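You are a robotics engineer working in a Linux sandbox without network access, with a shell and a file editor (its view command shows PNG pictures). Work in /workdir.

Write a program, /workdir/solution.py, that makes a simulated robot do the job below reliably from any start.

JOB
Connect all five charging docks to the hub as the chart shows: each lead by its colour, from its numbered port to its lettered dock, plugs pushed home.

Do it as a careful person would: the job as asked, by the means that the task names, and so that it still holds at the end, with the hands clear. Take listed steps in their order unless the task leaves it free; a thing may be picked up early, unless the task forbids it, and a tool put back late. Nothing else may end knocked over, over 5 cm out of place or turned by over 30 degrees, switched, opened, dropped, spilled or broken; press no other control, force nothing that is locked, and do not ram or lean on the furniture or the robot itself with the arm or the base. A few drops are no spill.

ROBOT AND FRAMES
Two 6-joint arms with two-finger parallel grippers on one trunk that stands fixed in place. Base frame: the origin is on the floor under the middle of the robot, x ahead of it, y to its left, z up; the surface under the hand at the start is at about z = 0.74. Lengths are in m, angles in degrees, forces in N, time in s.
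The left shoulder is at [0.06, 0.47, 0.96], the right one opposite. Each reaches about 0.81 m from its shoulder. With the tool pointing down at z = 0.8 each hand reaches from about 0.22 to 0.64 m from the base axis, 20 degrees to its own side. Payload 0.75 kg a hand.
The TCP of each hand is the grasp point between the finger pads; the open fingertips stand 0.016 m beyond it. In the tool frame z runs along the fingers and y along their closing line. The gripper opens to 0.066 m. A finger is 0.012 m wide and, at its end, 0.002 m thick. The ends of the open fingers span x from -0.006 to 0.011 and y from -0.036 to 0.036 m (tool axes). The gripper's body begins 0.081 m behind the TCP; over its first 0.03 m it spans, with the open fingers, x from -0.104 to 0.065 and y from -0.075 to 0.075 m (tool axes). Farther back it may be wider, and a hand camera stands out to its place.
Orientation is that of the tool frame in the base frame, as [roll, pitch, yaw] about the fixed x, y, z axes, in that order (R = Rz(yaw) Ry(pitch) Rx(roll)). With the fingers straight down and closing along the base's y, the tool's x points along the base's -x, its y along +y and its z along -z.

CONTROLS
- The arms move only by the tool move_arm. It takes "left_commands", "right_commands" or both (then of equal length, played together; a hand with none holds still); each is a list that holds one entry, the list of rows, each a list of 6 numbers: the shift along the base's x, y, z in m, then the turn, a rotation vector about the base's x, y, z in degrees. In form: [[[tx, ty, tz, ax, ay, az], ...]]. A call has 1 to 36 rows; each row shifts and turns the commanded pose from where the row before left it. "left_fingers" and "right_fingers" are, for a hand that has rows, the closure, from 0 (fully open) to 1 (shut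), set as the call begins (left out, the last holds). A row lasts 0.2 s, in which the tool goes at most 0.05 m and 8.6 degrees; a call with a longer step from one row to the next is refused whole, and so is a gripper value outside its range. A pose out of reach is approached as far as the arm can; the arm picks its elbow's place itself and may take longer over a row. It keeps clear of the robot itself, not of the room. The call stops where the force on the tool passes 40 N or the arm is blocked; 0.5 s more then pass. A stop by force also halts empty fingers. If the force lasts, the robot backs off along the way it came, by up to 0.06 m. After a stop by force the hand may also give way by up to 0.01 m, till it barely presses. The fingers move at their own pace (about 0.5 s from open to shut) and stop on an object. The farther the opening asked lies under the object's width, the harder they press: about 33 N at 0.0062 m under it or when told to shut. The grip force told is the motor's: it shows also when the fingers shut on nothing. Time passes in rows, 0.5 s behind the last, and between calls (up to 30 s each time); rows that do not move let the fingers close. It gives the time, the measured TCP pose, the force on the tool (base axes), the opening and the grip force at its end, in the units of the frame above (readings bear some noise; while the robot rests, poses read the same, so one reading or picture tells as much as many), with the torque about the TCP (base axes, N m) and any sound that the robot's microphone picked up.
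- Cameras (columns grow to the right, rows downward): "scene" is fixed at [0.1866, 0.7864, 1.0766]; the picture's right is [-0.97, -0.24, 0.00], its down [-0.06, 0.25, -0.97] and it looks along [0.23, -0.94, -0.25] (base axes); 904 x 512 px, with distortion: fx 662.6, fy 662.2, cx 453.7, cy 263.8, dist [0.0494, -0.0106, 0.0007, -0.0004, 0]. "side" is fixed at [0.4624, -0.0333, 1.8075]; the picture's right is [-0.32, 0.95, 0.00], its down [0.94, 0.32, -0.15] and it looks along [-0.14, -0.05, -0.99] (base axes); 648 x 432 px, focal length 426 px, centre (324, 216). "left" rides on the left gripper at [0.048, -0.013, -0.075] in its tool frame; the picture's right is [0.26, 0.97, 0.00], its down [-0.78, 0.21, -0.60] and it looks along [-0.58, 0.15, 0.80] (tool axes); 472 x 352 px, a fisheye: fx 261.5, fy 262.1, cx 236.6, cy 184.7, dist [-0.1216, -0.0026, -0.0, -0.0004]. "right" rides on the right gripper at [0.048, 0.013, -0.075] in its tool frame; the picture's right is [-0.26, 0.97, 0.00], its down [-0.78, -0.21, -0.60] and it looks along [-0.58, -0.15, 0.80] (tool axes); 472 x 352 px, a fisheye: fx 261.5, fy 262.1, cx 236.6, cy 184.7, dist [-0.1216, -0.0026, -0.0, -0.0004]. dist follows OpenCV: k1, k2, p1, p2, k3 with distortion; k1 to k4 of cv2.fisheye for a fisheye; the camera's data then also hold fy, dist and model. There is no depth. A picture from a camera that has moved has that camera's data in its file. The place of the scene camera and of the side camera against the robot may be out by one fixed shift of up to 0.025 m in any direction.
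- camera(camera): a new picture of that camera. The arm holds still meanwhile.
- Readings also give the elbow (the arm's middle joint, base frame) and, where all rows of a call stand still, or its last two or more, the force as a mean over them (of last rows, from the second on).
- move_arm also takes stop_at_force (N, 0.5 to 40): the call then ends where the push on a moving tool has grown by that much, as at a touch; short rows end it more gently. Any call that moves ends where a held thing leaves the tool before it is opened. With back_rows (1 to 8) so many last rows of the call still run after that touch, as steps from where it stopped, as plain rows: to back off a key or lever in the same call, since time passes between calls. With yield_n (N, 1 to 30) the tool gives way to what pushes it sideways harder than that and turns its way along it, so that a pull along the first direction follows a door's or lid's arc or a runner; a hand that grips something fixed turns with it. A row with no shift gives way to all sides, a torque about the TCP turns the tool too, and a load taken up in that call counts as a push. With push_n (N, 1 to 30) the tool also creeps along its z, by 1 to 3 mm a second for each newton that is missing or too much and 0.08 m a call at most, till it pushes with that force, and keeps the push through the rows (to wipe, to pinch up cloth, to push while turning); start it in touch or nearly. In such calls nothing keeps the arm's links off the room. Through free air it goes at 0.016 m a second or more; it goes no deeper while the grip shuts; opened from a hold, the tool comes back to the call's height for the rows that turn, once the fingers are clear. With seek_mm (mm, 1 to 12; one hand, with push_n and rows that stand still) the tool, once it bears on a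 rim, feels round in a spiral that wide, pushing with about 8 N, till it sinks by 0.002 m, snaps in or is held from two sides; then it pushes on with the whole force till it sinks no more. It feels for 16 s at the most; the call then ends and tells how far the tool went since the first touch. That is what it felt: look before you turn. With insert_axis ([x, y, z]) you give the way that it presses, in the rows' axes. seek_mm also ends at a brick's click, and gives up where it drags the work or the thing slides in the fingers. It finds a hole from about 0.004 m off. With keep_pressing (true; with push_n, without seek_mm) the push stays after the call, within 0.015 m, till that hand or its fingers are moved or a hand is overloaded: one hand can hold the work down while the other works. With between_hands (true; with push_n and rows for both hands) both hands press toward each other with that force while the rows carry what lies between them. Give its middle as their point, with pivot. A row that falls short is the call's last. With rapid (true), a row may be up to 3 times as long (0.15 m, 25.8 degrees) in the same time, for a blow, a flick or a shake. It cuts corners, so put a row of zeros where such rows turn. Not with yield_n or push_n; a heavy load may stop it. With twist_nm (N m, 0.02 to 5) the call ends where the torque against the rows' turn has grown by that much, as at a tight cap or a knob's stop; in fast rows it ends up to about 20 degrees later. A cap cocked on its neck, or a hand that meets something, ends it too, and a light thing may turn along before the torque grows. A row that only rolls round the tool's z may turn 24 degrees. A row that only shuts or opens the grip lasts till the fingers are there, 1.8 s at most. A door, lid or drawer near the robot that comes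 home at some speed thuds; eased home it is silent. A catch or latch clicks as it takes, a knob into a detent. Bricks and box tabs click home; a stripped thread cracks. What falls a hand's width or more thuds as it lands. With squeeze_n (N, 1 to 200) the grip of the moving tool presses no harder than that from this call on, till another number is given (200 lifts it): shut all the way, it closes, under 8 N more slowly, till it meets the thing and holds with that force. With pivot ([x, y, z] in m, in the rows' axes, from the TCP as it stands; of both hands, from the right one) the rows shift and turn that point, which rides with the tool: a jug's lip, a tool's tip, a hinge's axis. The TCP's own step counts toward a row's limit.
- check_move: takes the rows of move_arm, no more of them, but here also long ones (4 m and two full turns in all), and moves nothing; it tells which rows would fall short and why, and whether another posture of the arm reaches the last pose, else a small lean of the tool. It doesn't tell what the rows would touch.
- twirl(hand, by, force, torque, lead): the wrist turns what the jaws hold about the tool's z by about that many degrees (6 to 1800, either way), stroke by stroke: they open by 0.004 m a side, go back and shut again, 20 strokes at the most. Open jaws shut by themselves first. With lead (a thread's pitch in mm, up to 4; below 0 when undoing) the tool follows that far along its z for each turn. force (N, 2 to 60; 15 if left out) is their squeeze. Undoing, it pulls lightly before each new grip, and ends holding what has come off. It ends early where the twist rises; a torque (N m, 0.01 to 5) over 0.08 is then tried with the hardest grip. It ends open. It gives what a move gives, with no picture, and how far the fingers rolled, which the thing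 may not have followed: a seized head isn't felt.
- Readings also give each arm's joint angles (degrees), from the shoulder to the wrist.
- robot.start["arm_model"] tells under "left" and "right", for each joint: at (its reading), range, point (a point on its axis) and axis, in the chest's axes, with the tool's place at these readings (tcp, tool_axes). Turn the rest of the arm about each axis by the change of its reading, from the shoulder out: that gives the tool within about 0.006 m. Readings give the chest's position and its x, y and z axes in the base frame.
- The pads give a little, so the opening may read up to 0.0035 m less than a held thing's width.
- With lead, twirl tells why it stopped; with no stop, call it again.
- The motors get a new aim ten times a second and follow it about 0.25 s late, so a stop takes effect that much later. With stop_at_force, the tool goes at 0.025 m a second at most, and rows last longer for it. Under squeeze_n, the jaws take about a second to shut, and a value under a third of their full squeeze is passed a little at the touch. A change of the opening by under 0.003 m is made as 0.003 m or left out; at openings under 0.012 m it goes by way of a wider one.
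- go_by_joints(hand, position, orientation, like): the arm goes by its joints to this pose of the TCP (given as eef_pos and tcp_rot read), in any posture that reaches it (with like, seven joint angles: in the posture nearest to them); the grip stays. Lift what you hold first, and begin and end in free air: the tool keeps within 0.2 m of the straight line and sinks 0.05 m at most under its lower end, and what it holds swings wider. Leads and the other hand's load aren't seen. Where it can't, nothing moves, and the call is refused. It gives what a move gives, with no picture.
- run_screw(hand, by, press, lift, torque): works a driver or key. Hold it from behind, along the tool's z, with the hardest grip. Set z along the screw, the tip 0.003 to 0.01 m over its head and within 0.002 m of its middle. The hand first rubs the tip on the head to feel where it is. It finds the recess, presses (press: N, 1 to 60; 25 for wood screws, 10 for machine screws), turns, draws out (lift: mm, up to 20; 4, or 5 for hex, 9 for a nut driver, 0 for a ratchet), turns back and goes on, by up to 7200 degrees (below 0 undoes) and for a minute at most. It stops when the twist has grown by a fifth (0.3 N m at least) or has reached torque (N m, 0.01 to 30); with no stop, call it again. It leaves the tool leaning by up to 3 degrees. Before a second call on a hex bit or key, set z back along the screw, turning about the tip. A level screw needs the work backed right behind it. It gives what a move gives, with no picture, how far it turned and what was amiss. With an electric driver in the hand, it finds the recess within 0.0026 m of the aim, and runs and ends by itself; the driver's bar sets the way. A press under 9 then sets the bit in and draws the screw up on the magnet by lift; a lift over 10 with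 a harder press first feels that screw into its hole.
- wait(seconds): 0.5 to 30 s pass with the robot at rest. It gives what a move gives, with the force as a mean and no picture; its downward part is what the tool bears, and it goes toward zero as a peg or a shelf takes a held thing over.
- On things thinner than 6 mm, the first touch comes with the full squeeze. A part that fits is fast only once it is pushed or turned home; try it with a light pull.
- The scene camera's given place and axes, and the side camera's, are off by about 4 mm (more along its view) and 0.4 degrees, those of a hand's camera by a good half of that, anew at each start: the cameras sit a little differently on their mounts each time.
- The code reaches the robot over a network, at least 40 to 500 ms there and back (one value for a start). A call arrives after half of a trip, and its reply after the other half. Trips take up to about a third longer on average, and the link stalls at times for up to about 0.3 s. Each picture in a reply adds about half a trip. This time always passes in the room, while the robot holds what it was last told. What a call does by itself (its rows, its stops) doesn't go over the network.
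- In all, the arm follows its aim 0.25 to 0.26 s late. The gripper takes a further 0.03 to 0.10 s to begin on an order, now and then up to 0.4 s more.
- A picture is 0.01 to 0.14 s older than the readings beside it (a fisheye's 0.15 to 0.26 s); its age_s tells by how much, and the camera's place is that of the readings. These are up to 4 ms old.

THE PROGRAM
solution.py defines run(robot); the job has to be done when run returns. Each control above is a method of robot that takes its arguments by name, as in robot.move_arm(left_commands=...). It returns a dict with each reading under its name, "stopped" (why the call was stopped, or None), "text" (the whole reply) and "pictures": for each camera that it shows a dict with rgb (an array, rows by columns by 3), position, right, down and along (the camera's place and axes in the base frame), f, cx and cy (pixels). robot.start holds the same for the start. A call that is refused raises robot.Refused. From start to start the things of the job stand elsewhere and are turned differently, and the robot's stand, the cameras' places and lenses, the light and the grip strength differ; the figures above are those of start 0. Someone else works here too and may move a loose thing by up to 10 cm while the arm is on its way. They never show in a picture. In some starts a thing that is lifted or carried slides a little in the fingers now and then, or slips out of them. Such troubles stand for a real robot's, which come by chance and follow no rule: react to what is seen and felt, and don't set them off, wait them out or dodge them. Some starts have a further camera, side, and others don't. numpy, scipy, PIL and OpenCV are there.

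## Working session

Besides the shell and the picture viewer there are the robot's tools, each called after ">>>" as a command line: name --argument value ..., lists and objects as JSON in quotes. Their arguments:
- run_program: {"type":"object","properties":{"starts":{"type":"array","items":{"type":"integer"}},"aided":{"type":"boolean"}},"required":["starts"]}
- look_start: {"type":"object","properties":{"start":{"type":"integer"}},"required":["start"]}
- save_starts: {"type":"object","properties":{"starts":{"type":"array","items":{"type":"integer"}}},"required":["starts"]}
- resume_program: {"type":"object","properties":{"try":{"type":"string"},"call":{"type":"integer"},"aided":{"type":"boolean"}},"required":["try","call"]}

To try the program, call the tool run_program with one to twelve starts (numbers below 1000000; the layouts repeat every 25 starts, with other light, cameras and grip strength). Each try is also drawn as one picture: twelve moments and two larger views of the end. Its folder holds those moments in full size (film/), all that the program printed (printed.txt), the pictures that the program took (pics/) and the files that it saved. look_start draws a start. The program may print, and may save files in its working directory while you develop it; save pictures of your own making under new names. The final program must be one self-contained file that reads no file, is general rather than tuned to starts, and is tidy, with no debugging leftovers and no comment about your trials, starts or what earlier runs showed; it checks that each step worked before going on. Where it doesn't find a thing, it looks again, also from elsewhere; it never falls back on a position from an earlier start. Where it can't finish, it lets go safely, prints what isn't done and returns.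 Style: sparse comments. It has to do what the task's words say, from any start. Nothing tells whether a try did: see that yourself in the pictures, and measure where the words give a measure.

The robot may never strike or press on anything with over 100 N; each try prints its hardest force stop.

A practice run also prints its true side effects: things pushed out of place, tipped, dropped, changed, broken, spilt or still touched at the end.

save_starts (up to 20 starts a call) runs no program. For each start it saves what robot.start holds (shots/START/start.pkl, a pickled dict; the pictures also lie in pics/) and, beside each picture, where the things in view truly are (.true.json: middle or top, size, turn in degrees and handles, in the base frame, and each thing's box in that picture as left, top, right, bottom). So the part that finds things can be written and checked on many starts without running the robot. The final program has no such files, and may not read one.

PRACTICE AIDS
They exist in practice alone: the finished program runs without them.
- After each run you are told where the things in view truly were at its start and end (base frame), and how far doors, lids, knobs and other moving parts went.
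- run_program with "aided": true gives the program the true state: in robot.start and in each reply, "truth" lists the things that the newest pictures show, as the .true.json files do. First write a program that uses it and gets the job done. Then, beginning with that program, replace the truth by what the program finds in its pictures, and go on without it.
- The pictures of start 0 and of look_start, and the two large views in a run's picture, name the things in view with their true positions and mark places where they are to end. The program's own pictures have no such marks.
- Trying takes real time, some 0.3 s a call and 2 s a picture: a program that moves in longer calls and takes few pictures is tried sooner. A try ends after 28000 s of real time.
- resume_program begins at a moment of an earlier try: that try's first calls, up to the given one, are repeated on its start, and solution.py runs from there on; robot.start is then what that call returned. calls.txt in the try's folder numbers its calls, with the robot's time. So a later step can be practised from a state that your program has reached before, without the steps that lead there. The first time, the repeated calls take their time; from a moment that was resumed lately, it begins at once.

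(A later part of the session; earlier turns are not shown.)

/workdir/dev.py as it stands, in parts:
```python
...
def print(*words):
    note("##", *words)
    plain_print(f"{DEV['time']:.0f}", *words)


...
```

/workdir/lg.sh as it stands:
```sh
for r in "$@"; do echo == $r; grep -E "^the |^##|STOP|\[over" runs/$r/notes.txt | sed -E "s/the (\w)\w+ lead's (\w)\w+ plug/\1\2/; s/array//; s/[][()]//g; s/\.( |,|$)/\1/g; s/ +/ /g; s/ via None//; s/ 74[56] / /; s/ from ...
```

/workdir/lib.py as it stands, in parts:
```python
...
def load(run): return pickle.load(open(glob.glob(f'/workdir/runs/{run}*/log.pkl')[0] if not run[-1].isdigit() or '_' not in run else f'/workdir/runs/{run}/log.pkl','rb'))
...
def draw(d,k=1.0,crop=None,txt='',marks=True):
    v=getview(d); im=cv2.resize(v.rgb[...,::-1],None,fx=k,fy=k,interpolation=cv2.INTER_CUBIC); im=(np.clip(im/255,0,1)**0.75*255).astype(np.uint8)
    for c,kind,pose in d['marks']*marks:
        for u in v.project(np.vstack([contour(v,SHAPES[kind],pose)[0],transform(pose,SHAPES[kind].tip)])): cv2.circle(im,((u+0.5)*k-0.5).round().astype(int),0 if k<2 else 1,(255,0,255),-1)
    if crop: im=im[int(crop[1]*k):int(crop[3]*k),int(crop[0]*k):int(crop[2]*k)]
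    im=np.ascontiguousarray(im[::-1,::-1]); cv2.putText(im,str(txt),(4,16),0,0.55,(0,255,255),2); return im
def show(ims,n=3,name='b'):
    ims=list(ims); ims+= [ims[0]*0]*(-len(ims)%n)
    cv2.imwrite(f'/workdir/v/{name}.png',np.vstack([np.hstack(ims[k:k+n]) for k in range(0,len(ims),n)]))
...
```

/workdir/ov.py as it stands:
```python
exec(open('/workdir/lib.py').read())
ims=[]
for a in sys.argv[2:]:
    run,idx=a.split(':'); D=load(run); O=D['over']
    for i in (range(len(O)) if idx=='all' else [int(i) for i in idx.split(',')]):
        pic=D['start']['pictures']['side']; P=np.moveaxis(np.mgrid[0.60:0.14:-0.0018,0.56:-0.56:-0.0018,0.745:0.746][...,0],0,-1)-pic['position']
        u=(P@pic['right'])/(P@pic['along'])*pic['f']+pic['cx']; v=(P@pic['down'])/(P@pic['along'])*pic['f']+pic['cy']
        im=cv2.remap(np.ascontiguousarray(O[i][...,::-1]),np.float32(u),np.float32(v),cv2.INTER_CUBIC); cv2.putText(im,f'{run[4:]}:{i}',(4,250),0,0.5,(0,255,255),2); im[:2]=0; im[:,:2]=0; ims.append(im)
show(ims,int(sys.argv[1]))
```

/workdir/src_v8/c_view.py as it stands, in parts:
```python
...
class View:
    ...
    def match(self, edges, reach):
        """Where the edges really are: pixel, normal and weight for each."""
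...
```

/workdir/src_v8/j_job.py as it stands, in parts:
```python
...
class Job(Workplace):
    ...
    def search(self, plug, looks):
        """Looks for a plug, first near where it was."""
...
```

```bash
cd /workdir; grep "gap green round" runs/032_start174/notes.txt; awk '/^the white lead.s round/{f=1} /^the (red|green|blue|yellow)/{f=0} f' runs/032_start161/notes.txt | grep -v "push 1[27]\|push 2[147]\|push 30\|over" | cut -c1-150 | head -120
```

```text
  gap green round share 0.82 colour 1.00 [ 0.9  0.1 -0. ]
  gap green round share 0.87 colour 1.00 [ 1.   0.1 -0. ]
the white lead's round plug E right 22 from [ 482. -218.  746.] 8 via (array([ 441.5, -170. ]), -2)
      [view 58 call 189 t 310 right fit 0.88]
  locate round score 0.79 det 5.4 share 0.90 clutter 0 [ 480.9 -218.1  746.6] 9.2 roll 0.0 moved [-1.1 -0.1  0.6]
      [view 59 call 191 t 313 right fit 0.73]
  locate round score 0.86 det 7.6 share 0.89 clutter 0 [ 480.2 -218.2  747.1] 9.3 roll 0.0 moved [-2.8 -0.2  1.1]
  down [ 0.2 -0.9 -0.3] [-1.3 -1.9  6.5]
      [view 60 call 196 t 320 right fit 0.82]
  wide 0.59 0.59 [ 2.1 -0.1  1.1 -0.   0.4  0.1]
  inspect share 0.59 [ 2.8 -0.3  0.4 -0.  -0.2  0.1] w 10.7
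      [view 61 call 198 t 323 right fit 0.79]
      [view 62 call 202 t 329 right fit 0.71]
the white lead's round plug E right 22 from [ 445. -165.  746.] 0 via None
      [view 68 call 221 t 358 right fit 0.73]
  locate round score 0.74 det 5.4 share 0.62 clutter 24 [ 446.7 -164.5  748.3] -3.5 roll 0.0 moved [1.7 0.5 2.3]
      [view 69 call 223 t 361 right fit 0.67]
  locate round score 0.77 det 7.6 share 0.54 clutter 65 [ 439.9 -164.3  752.5] -1.4 roll 0.0 moved [-4.1  0.7  6.5]
  down [0.1 0.3 0.1] [ 0.1 -0.1  4.4]
      [view 70 call 228 t 369 right fit 0.75]
  wide 0.17 0.10 [ 0.3 -0.  -2.5 -0.   3.7  0.2]
  inspect share 0.17 [ 1.4 -0.   0.  -0.  -0.1 -0.1] w 9.5
      [view 71 call 231 t 372 right fit 0.76]
      [view 72 call 235 t 378 right fit 0.70]
## the white lead's round plug does not show between the fingers
the white lead's round plug E right 15 from [ 448. -165.  746.] -3 via None
      [view 73 call 237 t 381 right fit 0.75]
  locate round score 0.74 det 5.6 share 0.58 clutter 59 [ 444.6 -164.2  748.1] -4.7 roll 0.0 moved [-3.4  0.8  2.1]
      [view 74 call 239 t 384 right fit 0.72]
  locate round score 0.74 det 8.2 share 0.54 clutter 78 [ 441.4 -163.8  752.6] -2.5 roll 0.0 moved [-1.6  1.2  6.6]
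  down [1.1 0.8 2.6] [ 0.5 -0.7  5.5]
      [view 75 call 244 t 391 right fit 0.82]
  wide 0.34 0.27 [-1.8  0.1  4.5  0.  -6.4  0.1]
  inspect share 0.34 [-1.2 -0.3  0.2  0.   0.1  0.3] w 10.5
      [view 76 call 246 t 395 right fit 0.62]
  wide 0.45 0.29 [-1.5 -0.   1.8  0.   6.2 -0.3]
  inspect share 0.45 [-1.4 -0.3  0.1  0.1 -0.   0. ] w 10.5
      [view 77 call 248 t 397 right fit 0.65]
  wide 0.40 0.34 [-1.5  0.   2.9 -0.   2.1 -0.3]
  inspect share 0.40 [-0.3 -0.2  0.1  0.1  0.5  0.8] w 10.5
   aim [0. 0. 0.] tip [-4.9  1.2  0.5] lead [ 0. -0.  1.] 0.0
   touch [-1.7  1.  -0.7]
    push 4 [-1.8  0.8 -1.3] [-5.2  1.7  3.4]  
      [view 78 call 256 t 409 right fit 0.65]
  wide 0.43 0.48 [-1.1 -0.   2.8 -0.   0.9 -0.3]
  inspect share 0.43 [ 0.1 -0.3  0.2  0.1  0.3  0.5] w 10.5
   aim [ 0.  -0.2  0.8] tip [-4.5  0.5  2.3] lead [ 0.  -0.3  1.2] 0.0
   touch [-1.  -1.   0.2]
    push 4 [-0.9 -1.   0. ] [-5.5  0.1  1.2]  
      [view 79 call 264 t 420 right fit 0.64]
  wide 0.45 0.40 [-1.2 -0.   3.1 -0.   1.  -0.3]
  inspect share 0.45 [-0.1 -0.3  0.2  0.1  0.3  0.5] w 10.5
   aim [0.  0.2 1.2] tip [-4.5  0.3  2.2] lead [ 0.  -0.1  1.4] 0.0
   touch [-1.1  0.4  1.6]
    push 4 [-1.   0.4  1.5] [-7.   0.1  0.9]  
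      [view 80 call 272 t 431 right fit 0.69]
  wide 0.44 0.39 [-1.4  0.   3.1 -0.   1.6 -0.3]
  inspect share 0.44 [-0.  -0.3  0.2  0.1  0.4  0.6] w 10.5
   aim [ 0.  -0.5 -1.8] tip [-5.  -0.2 -1.2] lead [ 0.  -0.1  1.3] 0.0
   touch [-1.3 -0.4 -2.3]
    push 4 [-1.3 -0.5 -2.2] [-6.7  0.2  2.4]  
      [view 81 call 280 t 442 right fit 0.66]
  wide 0.45 0.41 [-1.4 -0.   3.1  0.   1.2 -0.4]
  inspect share 0.45 [ 0.1 -0.3  0.2  0.1  0.4  0.5] w 10.5
   aim [0.  1.  0.2] tip [-4.3  2.1  0.8] lead [ 0.  -0.2  1.5] 0.0
   touch [-1.1  1.1  0.2]
    push 4 [-1.   1.1  0.2] [-6.6 -0.6  0.5]  
      [view 82 call 288 t 453 right fit 0.70]
  wide 0.45 0.43 [-1.1 -0.1  3.  -0.  -0.2 -0.3]
  inspect share 0.45 [-0.  -0.3  0.1  0.1  0.5  0.6] w 10.5
   aim [ 0.  -1.   1.2] tip [-5.2 -1.   1.7] lead [ 0.  -0.2  1.5] 0.0
   touch [-0.8 -1.1  1. ]
    push 4 [-0.8 -1.1  1. ] [-6.4 -0.5  0.4]  
      [view 83 call 296 t 464 right fit 0.68]
  wide 0.44 0.43 [-1.3 -0.   3.1 -0.   0.5 -0.5]
  inspect share 0.44 [ 0.1 -0.3  0.2  0.1  0.4  0.6] w 10.5
   aim [ 0.  -1.2 -1. ] tip [-4.  -1.5  0.1] lead [ 0.  -0.2  1.6] 0.0
   touch [-0.9 -1.7 -0.4]
    push 4 [-0.8 -2.  -0.7] [-8.4 -0.5  1.1]  
      [view 84 call 304 t 476 right fit 0.69]
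  wide 0.44 0.43 [-1.5  0.   3.4  0.   0.1 -0.7]
  inspect share 0.44 [-0.1 -0.2  0.2 -0.   0.3  0.4] w 10.5
   aim [ 0.  -0.2  2.5] tip [-4.3 -0.5  4.6] lead [ 0.  -0.   1.4] 0.0
   touch [-1.4 -0.6  1.8]
    push 4 [-1.3 -0.6  1.9] [-6.3 -0.3  0.5]  
      [view 85 call 313 t 490 right fit 0.78]
      [view 86 call 317 t 496 right fit 0.72]
## the white lead's round plug does not go into its socket
the white lead's round plug E right 22 from [ 441. -164.  746.] 0 via None
      [view 87 call 319 t 499 right fit 0.72]
  locate round score 0.77 det 5.6 share 0.63 clutter 63 [ 442.  -162.9  747.9] 0.7 roll 0.0 moved [1.  1.1 1.9]
      [view 88 call 321 t 501 right fit 0.70]
  locate round score 0.75 det 7.4 share 0.71 clutter 88 [ 437.8 -162.   752.7] -0.3 roll 0.0 moved [-4.2  1.   6.7]
  down [0.5 0.6 0.2] [-3.1 -3.9  5.8]
      [view 89 call 326 t 509 right fit 0.73]
  wide 0.44 0.34 [-1.6 -0.   4.1  0.1 -5.   0.5]
  inspect share 0.44 [-1.1 -0.5  0.2  0.1  0.1  0.5] w 10.5
      [view 90 call 328 t 512 right fit 0.65]
  wide 0.38 0.42 [-1.5 -0.1  3.7  0.  -0.7 -0.1]
  inspect share 0.38 [-0.8 -0.4  0.2  0.1  0.2  0.6] w 10.5
      [view 91 call 330 t 515 right fit 0.65]
  wide 0.36 0.29 [-1.6  0.   4.5  0.1 -2.4  0.1]
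  inspect share 0.36 [-1.1 -0.4  0.2  0.1  0.2  0.6] w 10.5
   aim [0. 0. 0.] tip [-4.8  1.3  0.3] lead [ 0. -0.  1.] 0.0
   touch [-2.4  0.5 -2.6]
    push 4 [-2.2  0.5 -2.7] [-5.   0.4 -2.1]  
      [view 92 call 338 t 526 right fit 0.64]
  wide 0.33 0.21 [-1.8 -0.   2.9 -0.   2.8  0.3]
  inspect share 0.33 [ 0.5 -0.5  0.3  0.   0.6  1.4] w 10.5
   aim [0. 0. 0.] tip [-3.4  0.   1.4] lead [ 0.  -0.2  1.7] 0.0
   touch [-1.2 -0.1  0.1]
    push 4 [-1.  -0.1 -0. ] [-7.6 -0.4  2.7]  
      [view 93 call 346 t 538 right fit 0.64]
  wide 0.31 0.15 [-1.9  0.1  5.   0.1 -3.6  0.6]
  inspect share 0.31 [ 0.6 -0.6  0.4  0.   0.6  1.1] w 10.5
   aim [ 0.   0.8 -0.2] tip [-4.4  1.2  1. ] lead [ 0.  -0.1  1.7] 0.0
   touch [-1.2  0.3 -0.6]
    push 4 [-1.3  0.4 -0.8] [-7.4 -0.1  1.1]  
      [view 94 call 354 t 549 right fit 0.65]
  wide 0.36 0.24 [-2.1  0.1  4.7 -0.  -2.7  0.1]
  inspect share 0.36 [ 0.7 -0.6  0.4  0.   0.6  1.1] w 10.5
   aim [0.  0.5 1.2] tip [-4.2  2.   2.9] lead [0.  0.  1.8] 0.0
```

```bash
cd /workdir; bash lg.sh 032_start161 | cut -c1-70 | head -24; python3 ov.py 3 032_start161:2,3,4,5,6,7; python3 - <<'EOF'
exec(open('/workdir/lib.py').read())
D=load('032_start161'); V=D['views']
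show([draw(V[i],1.4,(90,60,400,330),i) for i in (68,69,70,74,75,77)],3,'c')
EOF
```

```text
== 032_start161

rf 2 L22 461 136 -23 via 437.5, 255.5, 21 @0
rr A L22 425 55 -28 via 441.5, 110 , 0 @1
yf 1 L22 416 -20 -7 @2
wf 5 R15 480 -126 5 via 301.5, -190 , 70 @3
yr C R22 409 -110 -32 @4
wf 5 R15 301 -186 59 @5
br B R8 390 -303 31 via 321.5, -350 , 0 @6
wr E R22 482 -218 8 via 441.5, -170 , -2 @7
bf 4 R15 353 -217 23 via 281.5, -280 , 0 @8
wr E R22 445 -165 0
## wr does not show between the fingers
wr E R15 448 -165 -3
## wr does not go into its socket
wr E R22 441 -164 0
## wr does not go into its socket
wr E R8 437 -162 3 @9
gf 3 L15 414 295 32 via 441.5, 430 , 14 @10
gr D L15 475 228 -4 via 441.5, 360 , 0 @11
rf 2 L28 436 257 19 @12
rr A L22 439 112 0 @13
bf 4 R15 278 -279 -3 via 321.5, -60 , 27 @14
br B R28 318 -350 1 via 321.5, -130 , 0 @15
```

View /workdir/v/b.png

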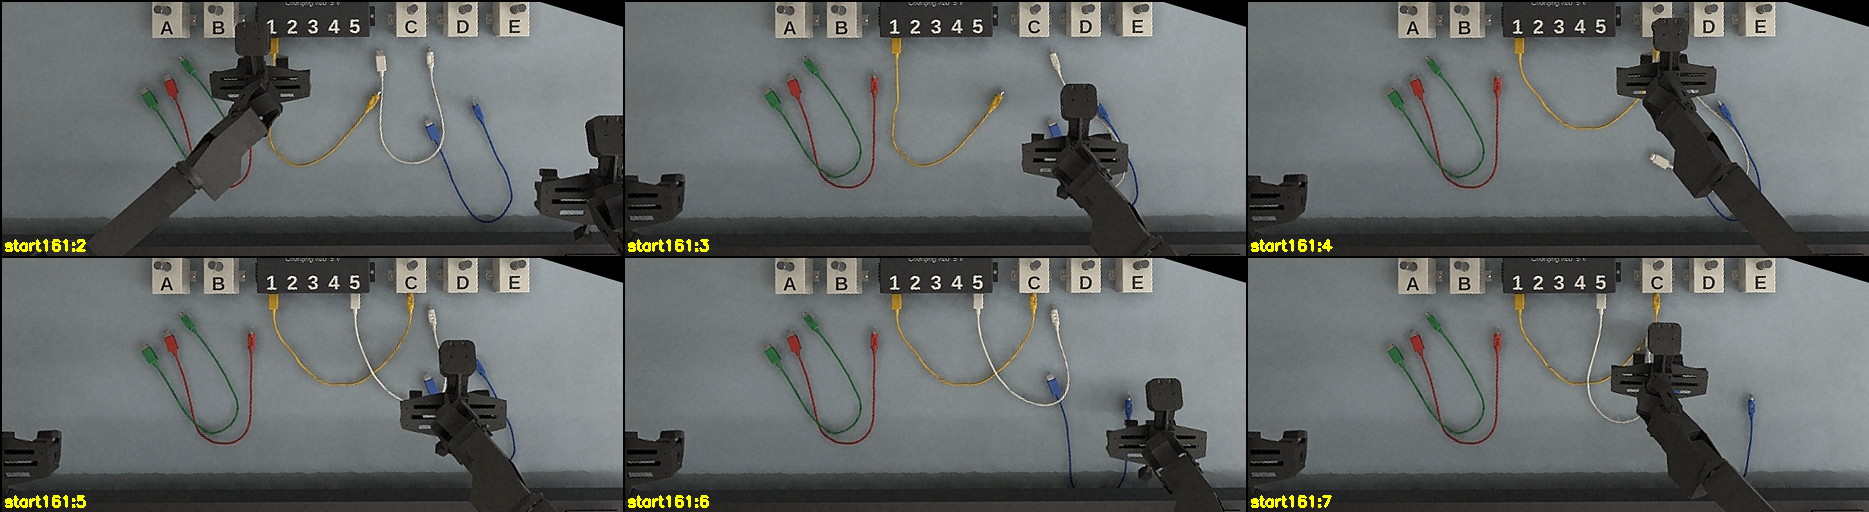

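View /workdir/v/c.png

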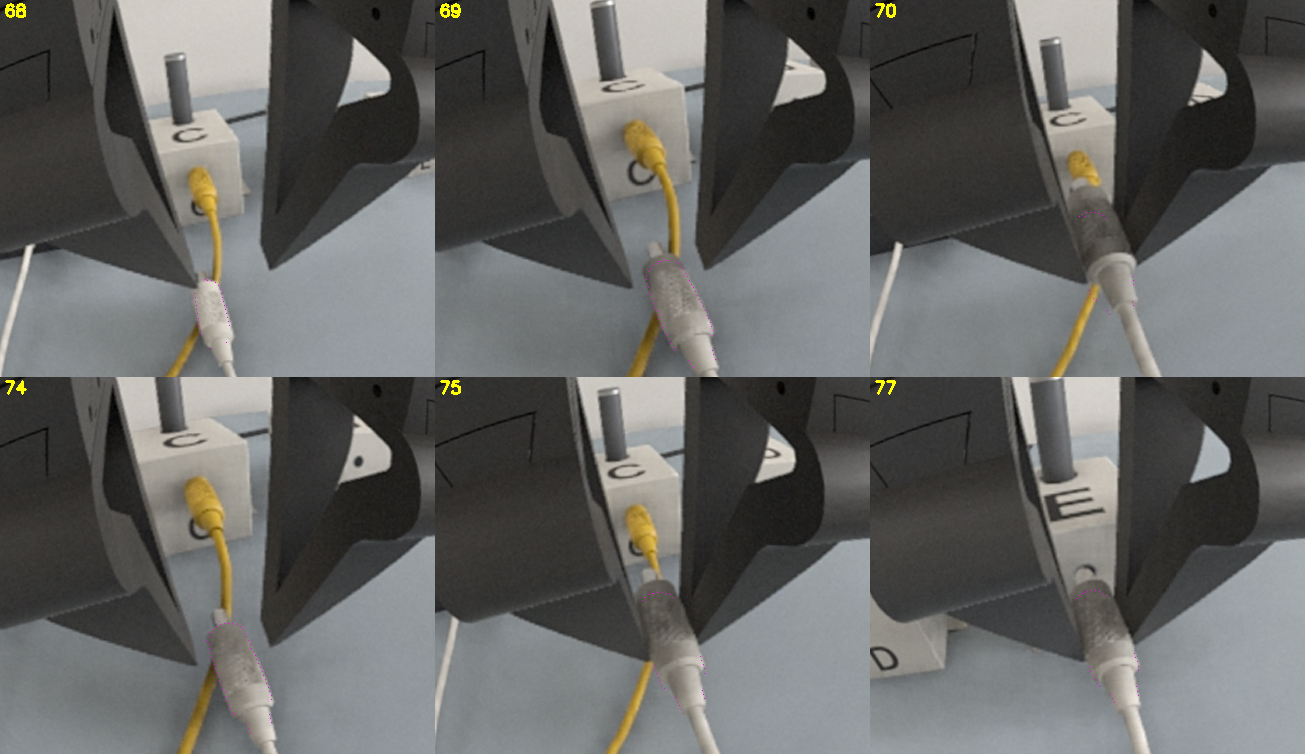

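```bash
cd /workdir; cat > z6.py <<'EOF'
import glob,re,numpy as np
rows=[]
for f in sorted(glob.glob('/workdir/runs/02[3-9]_*/notes.txt')+glob.glob('/workdir/runs/03*/notes.txt')):
    T=open(f).read()
    for b in re.split(r'\n(?=the \w+ lead)',T)[1:]:
        m=re.match(r"the (\w+) lead's (\w+) plug \S+ (\w+) (\d+) .* via (.*)",b)
        L=re.findall(r'locate \w+ score \S+ det \S+ share (\S+) clutter (\d+) \[(.*?)\]',b)
        if len(L)<2 or 'inspect' not in b: continue
        z=[float(l[2].split()[2])-(745 if m[2]=='flat' else 746) for l in L]
        ins=re.findall(r'inspect share (\S+) \[(.*?)\]',b); wide=re.findall(r'wide (\S+) (\S+) \[(.*?)\]',b)
        rows.append((z[1],z[0],f.split('/')[3],m[1][0]+m[2][0],float(L[1][0]),int(L[1][1]),m[5]=='None',len(re.findall('touch',b)),ins[0][0],wide[0] if wide else '',re.findall('## the \w+ lead.s \w+ plug (.*)',b)))
z=np.array([r[0] for r in rows]); print(len(z),np.percentile(z,[1,5,25,50,75,95,99]).round(1))
for r in sorted(rows,reverse=True)[:22]: print(round(r[0],1),round(r[1],1),*r[2:])
print('--- many touches')
for r in rows:
    if r[7]>2 and r[0]<3: print(round(r[0],1),round(r[1],1),*r[2:])
EOF
python3 z6.py | cut -c1-190
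```

```text
930 [-1.8 -1.4 -0.8 -0.3  0.2  1.6  2.7]
6.7 1.9 032_start161 wr 0.71 88 True 8 0.44 ('0.44', '0.34', '-1.6 -0.   4.1  0.1 -5.   0.5') ['does not go into its socket']
6.6 2.1 032_start161 wr 0.54 78 True 8 0.34 ('0.34', '0.27', '-1.8  0.1  4.5  0.  -6.4  0.1') ['does not go into its socket']
6.5 2.3 032_start161 wr 0.54 65 True 0 0.17 ('0.17', '0.10', ' 0.3 -0.  -2.5 -0.   3.7  0.2') ['does not show between the fingers']
5.7 1.9 032_start161 wr 0.78 79 True 2 0.51 ('0.51', '0.51', '-0.5  0.1  3.8  0.  -1.5 -0.9') []
3.2 1.0 032_start179 wf 0.61 0 True 1 0.66 ('0.58', '0.55', '-2.   0.3  1.3 -0.2  1.4 -0.4') []
2.9 1.3 032_start179 wf 0.63 0 False 0 0.62  []
2.9 0.1 029_start138 wf 0.66 0 True 1 0.64  []
2.8 0.1 028_start143 wf 0.67 0 True 1 0.66  []
2.8 0.0 032_start168 wf 0.68 0 True 1 0.62 ('0.58', '0.65', '-1.2 -0.2  1.3 -0.1  0.3  1.1') []
2.7 1.1 029_start129 wf 0.68 0 False 0 0.56 ('0.35', '0.56', '-6.9  0.1  0.4  0.   2.8  0.6') []
2.7 0.5 029_start139 wf 0.61 0 False 0 0.58 ('0.58', '0.56', ' 0.4 -0.1 -1.1  0.1 -1.4 -0.3') []
2.6 1.4 028_start126 wf 0.72 0 False 0 0.59 ('0.59', '0.62', '-0.8  0.2 -3.  -0.2  1.8 -1.3') []
2.4 1.2 029_start135 wf 0.82 0 True 1 0.62 ('0.50', '0.59', ' 0.1  0.2  1.9 -0.   0.2  0.5') []
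2.3 1.0 028_start125 wr 0.83 0 True 1 0.72 ('0.51', '0.43', ' 0.8  0.2  2.7  0.1 -4.6  0.8') []
2.2 1.9 032_start172 gf 0.96 0 False 0 0.93  []
2.2 0.2 032_start159 wf 0.62 0 False 0 0.65 ('0.40', '0.65', '-5.2  0.2  0.7  0.2  1.4 -0.4') []
2.2 -0.4 023_start114 wf 0.83 0 True 2 0.70  []
2.1 1.1 031_start146 wf 0.76 0 True 1 0.65  []
2.1 0.9 028_start126 wf 0.55 0 True 4 0.61 ('0.40', '0.61', '-4.3 -0.1  0.4 -0.   1.4 -0.8') []
2.1 0.7 029_start130 wf 0.58 0 False 0 0.72 ('0.44', '0.72', '-4.8  0.2  0.4  0.2  0.9 -0.8') []
2.1 0.5 032_start174 wf 0.65 0 True 1 0.54 ('0.54', '0.58', '-3.7 -0.1 -0.5  0.1  0.7 -0.1') []
2.1 0.4 028_start132 wf 0.65 0 True 1 0.67 ('0.33', '0.67', '-4.3  0.2  1.2  0.  -0.1 -1.6') []
--- many touches
0.8 0.6 023_start105 wr 0.86 0 True 4 0.70 ('0.60', '0.48', ' 2.4  0.1  1.   0.  -4.7  1. ') []
1.2 0.4 023_start106 wr 0.92 0 True 4 0.62 ('0.58', '0.52', '-1.3  0.1  0.4 -0.  -1.5 -0.4') []
1.5 0.4 023_start108 wf 0.85 0 True 5 0.87 ('0.53', '0.51', '-1.1  0.3 -0.6 -0.1  0.7 -0.1') []
-1.1 -0.3 023_start115 gf 0.9 0 True 3 0.87  []
2.1 0.9 028_start126 wf 0.55 0 True 4 0.61 ('0.40', '0.61', '-4.3 -0.1  0.4 -0.   1.4 -0.8') []
-1.4 -0.6 028_start126 rr 0.93 0 True 3 0.78  ['does not go into its socket']
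1.9 1.2 028_start127 wr 0.85 0 True 3 0.63 ('0.49', '0.40', ' 1.2  0.1  1.1 -0.  -5.2  0.4') []
1.2 0.4 028_start143 wr 0.75 0 True 5 0.55 ('0.55', '0.60', ' 3.9  0.  -0.7 -0.1 -0.2  0.2') ['does not go into its socket']
1.3 0.1 029_start134 wf 0.8 0 True 4 0.62  ['does not go into its socket']
-0.3 -0.4 029_start137 rf 0.91 0 True 8 0.91 ('0.20', '0.91', '-4.7  1.  -7.   0.4  3.1 -4.6') ['does not go into its socket']
-1.5 -0.8 029_start138 rr 0.8 0 True 3 0.74 ('0.38', '0.86', '-8.2  0.2 -1.4 -0.1 -1.7 -0.4') ['does not go into its socket']
0.7 0.4 031_start142 wr 0.89 0 True 3 0.75 ('0.58', '0.58', ' 0.4  0.1  0.8 -0.  -0.9 -0.4') []
1.2 0.7 031_start146 wr 0.89 0 True 3 0.62 ('0.47', '0.44', ' 0.7  0.   0.1 -0.   0.6 -0.1') []
1.8 0.6 032_start162 wr 0.84 0 True 4 0.69 ('0.58', '0.60', ' 1.5  0.1 -0.  -0.   1.   0.2') ['does not go into its socket']
0.0 -0.3 032_start162 gf 0.95 0 True 3 0.93  []/workdir/z6.py:11: SyntaxWarning: invalid escape sequence '\w'
  rows.append((z[1],z[0],f.split('/')[3],m[1][0]+m[2][0],float(L[1][0]),int(L[1][1]),m[5]=='None',len(re.findall('touch',b)),ins[0][0],wide[0] if wide else '',re.findall('## the \w+ lead.s \w+ plug (.*)',b)))
```

```bash
cd /workdir; cat > z7.py <<'EOF'
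import glob,re,numpy as np,collections
np.set_printoptions(precision=2,suppress=True,linewidth=200)
S=collections.defaultdict(list); N=collections.defaultdict(list)
v=lambda s:np.array([float(x) for x in s.split()])
for f in sorted(glob.glob('/workdir/runs/02[89]_*/notes.txt')+glob.glob('/workdir/runs/03[1-9]*/notes.txt')):
    for b in re.split(r'\n(?=the \w+ lead)',open(f).read())[1:]:
        m=re.match(r"the (\w+) lead's (\w+) plug \S+ (\w+) (\d+) .* via None",b)
        if not m or 'touch' not in b: continue
        k=m[1][0]+m[2][0]; N[k].append(len(re.findall('touch',b)))
        if 'SNAP' not in b: continue
        last=b[:b.index('SNAP')].split('touch')[-1]; ins=re.findall(r'inspect share (\S+) \[(.*?)\]',b)[-1]
        p=re.findall(r'push (\d+) \[(.*?)\]',last)
        S[k].append(np.r_[v(re.search(r'\[(.*?)\]',last)[1]),v(p[min(1,len(p)-1)][1]),float(ins[0]),v(ins[1])[[0,2,4]]])
for k in S: print(k,len(S[k]),'first try',np.mean(np.array(N[k])==1).round(2),np.mean(S[k],0),'\n      sd',np.std(S[k],0))
EOF
python3 z7.py; awk '/^the white lead.s round/{f=1} /^the (red|green|blue|yellow)/{f=0} f' runs/032_start162/notes.txt | grep -v "push 1[7]\|push 2[147]\|push 30\|over\|view" | cut -c1-130 | head -60
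```

```text
yf 34 first try 0.79 [-1.73 -0.65  0.48  0.94  0.41  0.42  0.85 -0.27  0.07  0.18] 
      sd [0.56 0.57 0.34 0.72 0.76 0.48 0.04 0.76 0.24 0.81]
yr 34 first try 1.0 [-1.85  0.2  -0.1   0.79  0.02 -0.05  0.84  0.41 -0.15  0.65] 
      sd [0.83 0.32 0.46 0.81 0.39 0.48 0.05 0.65 0.21 0.59]
wf 34 first try 0.83 [-1.61  0.61  0.82  1.11 -0.4   0.91  0.69  0.06  0.33 -0.48] 
      sd [0.75 0.98 0.6  0.84 0.44 0.61 0.08 0.92 0.18 0.46]
wr 34 first try 0.71 [-2.29  0.19 -0.05  0.18  0.16  0.25  0.55  0.96  0.14 -0.18] 
      sd [0.61 0.3  0.66 0.64 0.33 0.7  0.06 0.79 0.11 0.31]
rf 34 first try 0.89 [-1.41 -0.18  0.24  1.33  0.29  0.23  0.86 -0.91  0.01  0.04] 
      sd [0.42 0.88 0.54 0.72 0.77 0.41 0.05 0.86 0.21 0.66]
rr 34 first try 0.92 [-1.98 -0.32 -0.22  0.47 -0.1  -0.03  0.88 -0.84 -0.27  0.69] 
      sd [0.84 0.32 0.36 0.69 0.46 0.41 0.05 1.06 0.18 0.39]
bf 34 first try 0.94 [-1.22  0.06  0.31  1.21 -0.54  0.24  0.85 -0.66 -0.03 -0.  ] 
      sd [0.48 0.71 0.36 0.76 0.46 0.43 0.05 0.67 0.29 0.67]
br 34 first try 1.0 [-1.62 -0.03 -0.48  0.78  0.24 -0.41  0.86 -0.68 -0.25  0.66] 
      sd [0.87 0.37 0.45 0.67 0.51 0.57 0.05 0.93 0.22 0.49]
gf 34 first try 0.91 [-2.33 -0.93  0.98  0.65 -0.2   0.99  0.8  -1.55  0.06 -0.43] 
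      sd [1.1  0.97 0.61 0.83 0.59 0.64 0.06 1.31 0.24 1.27]
gr 34 first try 1.0 [-1.99  0.41 -0.09  0.63  0.16  0.17  0.81  0.34 -0.12  0.52] 
      sd [0.67 0.31 0.43 0.87 0.36 0.45 0.05 0.74 0.15 0.44]
the white lead's round plug E right 22 from [ 441. -132.  745.] -17 via None
  locate round score 0.84 det 5.7 share 0.85 clutter 0 [ 441.5 -129.5  746.6] -18.1 roll 0.0 moved [0.5 2.5 1.6]
  locate round score 0.86 det 8.0 share 0.84 clutter 0 [ 440.2 -128.2  747.8] -17.4 roll 0.0 moved [-2.8  1.8  1.8]
  down [ 0.2 -0.6  0.5] [ 0.9 -1.7  6.8]
  inspect share 0.69 [ 1.7  0.   0.   0.   0.4 -0.2] w 10.7
  wide 0.58 0.60 [ 1.5  0.1 -0.  -0.   1.   0.2]
  inspect share 0.58 [ 1.1  0.1 -0.  -0.   0.1  0.1] w 10.7
  wide 0.56 0.51 [ 1.1  0.2  0.6 -0.1 -1.2  0.4]
  inspect share 0.56 [ 1.2  0.1  0.1 -0.1 -0.1 -0. ] w 10.7
   aim [0. 0. 0.] tip [-5.4  0.3  1. ] lead [ 0. -0.  1.] 0.0
   touch [-2.9  0.8 -1.4]
    push 4 [-1.8  0.5 -1.9] [-6.2  0.8  3.4]  
    push 12 [-1.8  0.4 -1.8] [-11.7   0.8  -1.9]  
  wide 0.42 0.13 [ 1.   0.   0.5 -0.1 -8.1 -0.3]
  inspect share 0.42 [ 1.1  0.2  0.   0.   0.1 -0.3] w 10.7
   aim [0.  0.  0.2] tip [-4.2  1.2  1. ] lead [ 0.  -0.3  1.5] 0.0
   touch [-2.   0.5 -1.2]
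    push 4 [-1.7  0.4 -1.1] [-6.9  0.4  1.8]  
    push 12 [-1.   0.3 -1.2] [-13.6   0.    0. ]  
    push 32 [10.8 -0.1  0.1] [-22.1   4.4  -1.2]  
  wide 0.26 0.56 [-9.5  0.1  0.4  0.  -0.7  0.3]
  inspect share 0.56 [ 0.  0.  0.  0.  0. -0.] w 10.7
   aim [0.  0.2 0.5] tip [-5.   0.4  0.9] lead [ 0.  -0.4  2. ] 0.0
   touch [-3.3  0.3  0.5]
    push 4 [-3.   0.4  0.6] [-8.7 -2.2  1.9]  
    push 12 [-0.8  0.3  0.9] [-12.9   0.1   1. ]  
    push 32 [ 1.3  0.1 -0. ] [-33.6   1.5   4.9]  
  inspect share 0.63 [-0.7  0.1 -0.1  0.1 -0.2 -0.5] w 10.7
   aim [0.  0.  0.8] tip [-4.6  0.3  2.7] lead [ 0.  -0.5  2. ] 0.0
   touch [-3.   0.   1.1]
    push 4 [-2.2 -0.2  1.6] [-4.1  0.  -0.5]  
    push 12 [-1.8 -0.3  1.3] [-12.   -0.9  -0.3]  
    push 32 [ 1.  -0.5  0.7] [-35.6   0.7   3.6]  
## the white lead's round plug does not go into its socket
the white lead's round plug E right 28 from [ 433. -125.  746.] -17 via None
  locate round score 0.85 det 5.6 share 0.88 clutter 0 [ 431.1 -124.6  746.6] -19.2 roll 0.0 moved [-1.9  0.4  0.6]
  locate round score 0.86 det 7.9 share 0.79 clutter 0 [ 430.1 -123.4  747.2] -18.4 roll 0.0 moved [-2.9  1.6  1.2]
  down [1.1 0.7 0.9] [0.8 1.3 4.7]
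  inspect share 0.78 [ 1.9  0.1  0.  -0.   0.1 -0.3] w 10.4
  wide 0.38 0.41 [ 2.9  0.1 -0.2  0.   0.1 -0.3]
  inspect share 0.38 [ 2.1  0.1  0.1 -0.   0.2 -0.1] w 10.4
  wide 0.56 0.50 [ 1.8 -0.1  0.2 -0.  -1.6  0.5]
  inspect share 0.56 [ 1.7 -0.1  0.2 -0.  -0.6  0.3] w 10.4
   aim [0. 0. 0.] tip [-4.9 -0.8 -0.3] lead [ 0. -0.  1.] 0.0
   touch [-3.9 -0.5 -0.7]
    push 4 [-3.5 -0.2 -0.4] [-11.1  -1.6   5.2]  
    push 12 [-0.6  0.2  0.6] [-8.3  0.8 -1. ]  
   home [5.2 0.2 0.7] [-6.9 -2.1  4.3]
  gap white round share 0.74 colour 1.00 [-0.6  0.   0.1]
```

```bash
cd /workdir; bash lg.sh 032_start168 | cut -c1-90 | tail -28; python3 ov.py 3 032_start168:13,14,15,16,17,18,19,20,21
```

```text
gr D lefttug 0 428 224 -28 via 302.9, 375 , -52 @14
gf 3 L15 437 398 -37 via 442.9, 435 , 0 @15
gr D L8 302 372 -52 via 282.9, 205 , -59 @16
rr A L22 268 455 120
## rr is not where it was
rr A L8 264 414 141 @17
gf 3 L15 438 431 4 via 322.9, 275 , 0 @18
gr D L8 283 205 -60 via 322.9, 15 , -19 @19
gf 3 L8 320 273 -24 @20
gr D R22 323 15 -24
## gr has to be taken another way
gr D R8 327 8 -52 @21
br B R22 302 -235 -17 via 322.9, 45 , 52 @22
bf 4 R22 396 -291 -40 via 297.9, -25 , 0
## bf is not where it was
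bf 4 R22 389 -256 -60 via 297.9, -25 , 0
## !! Rhand out of reach, approached as far as the arm can: row 25 row 25: the arm would m
## the Rarm was stopped: out of reach
bf 4 R15 388 -255 -57 via 297.9, -25 , 0
## bf has to be taken another way
bf 4 R28 388 -257 -60 via 297.9, -25 , 0
## the grip on bf is not R9.0 mm
bf 4 R15 384 -257 -45 via 297.9, -25 , 0 @23
br B L22 310 41 0 via 322.9, 254.9, 19 @24
bf 4 L22 300 -23 5 @25
br B L22 323 255 24 @26
## calls 645 time 833.8 cpu 88.0
```

View /workdir/v/b.png

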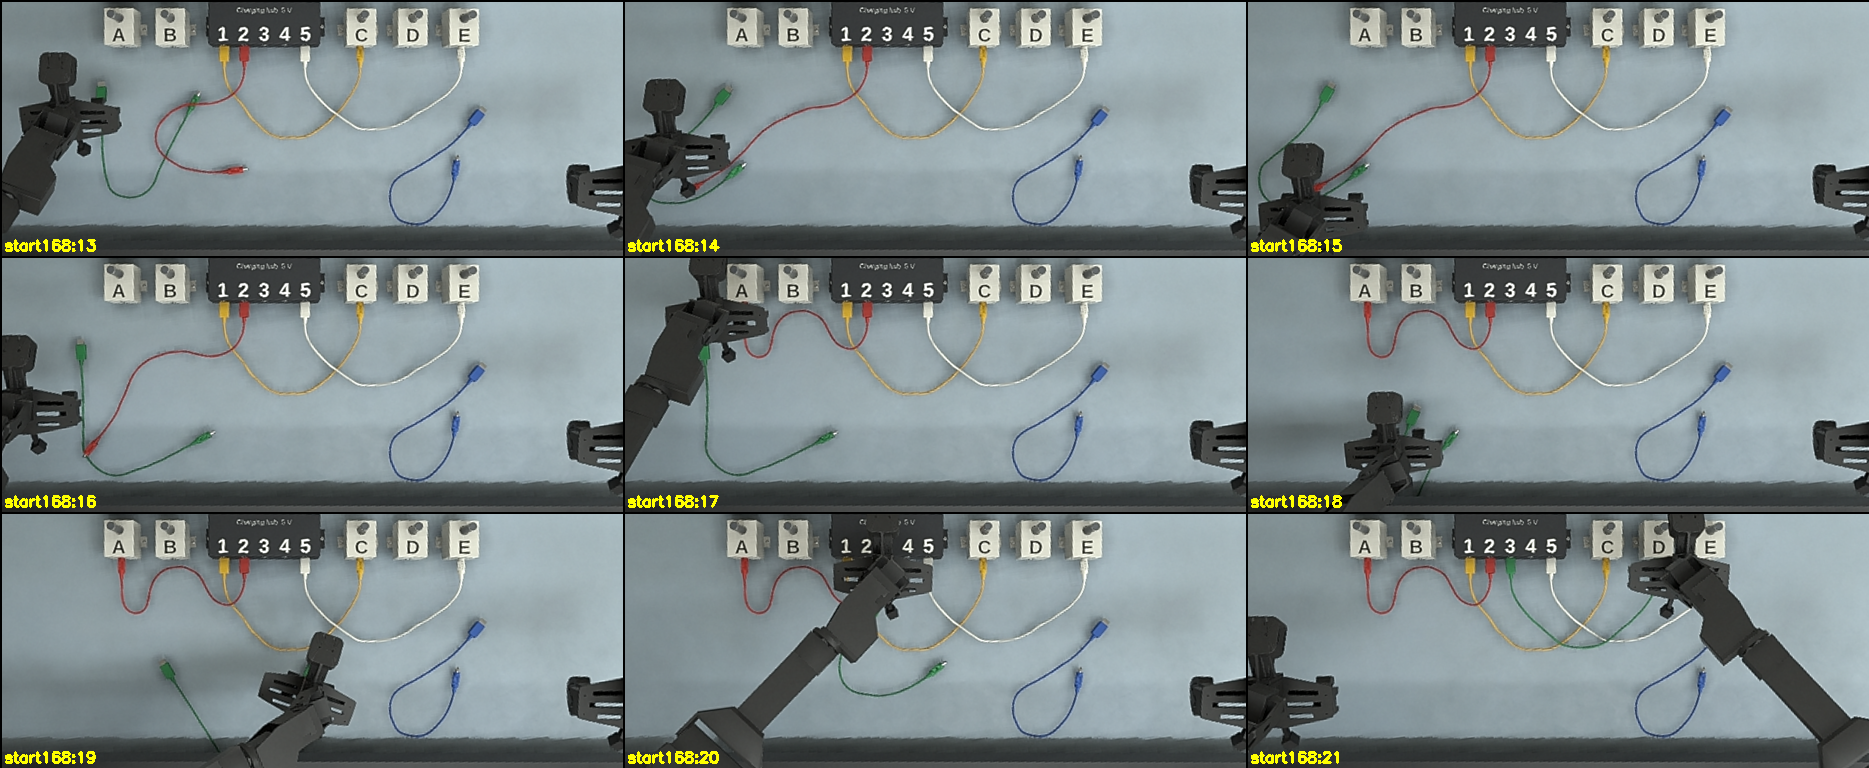

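```bash
cd /workdir; bash lg.sh 032_start168 | cut -c1-70 | head -19; grep -B12 -A8 "meet the robot" runs/032_start168/notes.txt | cut -c1-170; python3 ov.py 3 032_start168:9,10,11,12,13,22
```

```text
== 032_start168

rf 2 L22 475 133 4 via 362.9, 214.2, 42 @0
rr A L15 487 45 0 via 302.9, 194.5, -26 @1
yf 1 L22 486 90 -3 @2
wf 5 R22 474 -97 -4 via 442.9, -135.4, 0 @3
yr C L28 474 0 -12 via 322.9, -55.3, -70 @4
yr C R22 323 -56 -76 @5
wf 5 R22 449 -137 -8 via 322.9, 24.8, 52 @6
br B R22 385 -192 -9 via 302.9, -235.1, -12 @7
wr E R22 467 -187 -5 via 322.9, -55.2, 0 @8
wf 5 L28 314 16 16 @9
bf 4 R22 399 -103 -8 via 402.9, -295 , 0 @10
wr E R22 324 -54 4 @11
rf 2 L22 364 213 43 @12
gf 3 L15 470 303 -28 via 442.9, 394.9, 0 @13
gr D L0 428 225 -29 via 302.9, 375 , -51
## a cable lies across gr
gr D lefttug 0 428 224 -28 via 302.9, 375 , -52 @14
  down [ 0.9 -0.4 -1.3] [-5.4 -2.6  8.7]
      [view 143 call 506 t 637 right fit 0.55]
  inspect share 0.94 [ 0.4 -0.1  0.1  0.   0.3  0.4] w 10.8
      [view 144 call 508 t 640 right fit 0.59]
      [view 145 call 512 t 645 right fit 0.51]
      [over 22]
the blue lead's flat plug 4 right 22 from [ 396. -291.  745.] -40 via (array([297.9, -25. ]), 0)
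      [view 146 call 515 t 650 right fit 0.57]
## the blue lead's flat plug is not where it was
the blue lead's flat plug 4 right 22 from [ 389. -256.  746.] -60 via (array([297.9, -25. ]), 0)
      [view 147 call 517 t 653 right fit 0.58]
  locate round score 0.78 det 5.8 share 0.84 clutter 0 [ 387.  -257.2  745.6] -63.5 roll 76.9 moved [-2.  -1.2 -0.4]
##       !! right hand out of reach, approached as far as the arm can: row 25 (row 25: the arm would meet the robot's body; short by 0.024 m and 0.0 degrees)
      [view 148 call 522 t 668 right fit 0.63]
## the right arm was stopped: out of reach
the blue lead's flat plug 4 right 15 from [ 388. -255.  746.] -57 via (array([297.9, -25. ]), 0)
      [view 149 call 525 t 681 right fit 0.67]
  locate round score 0.78 det 5.8 share 0.86 clutter 0 [ 386.5 -255.9  746.3] -63.0 roll 77.2 moved [-1.5 -0.9  0.3]
## the blue lead's flat plug has to be taken another way
the blue lead's flat plug 4 right 28 from [ 388. -257.  746.] -60 via (array([297.9, -25. ]), 0)
      [view 150 call 527 t 683 right fit 0.53]
```

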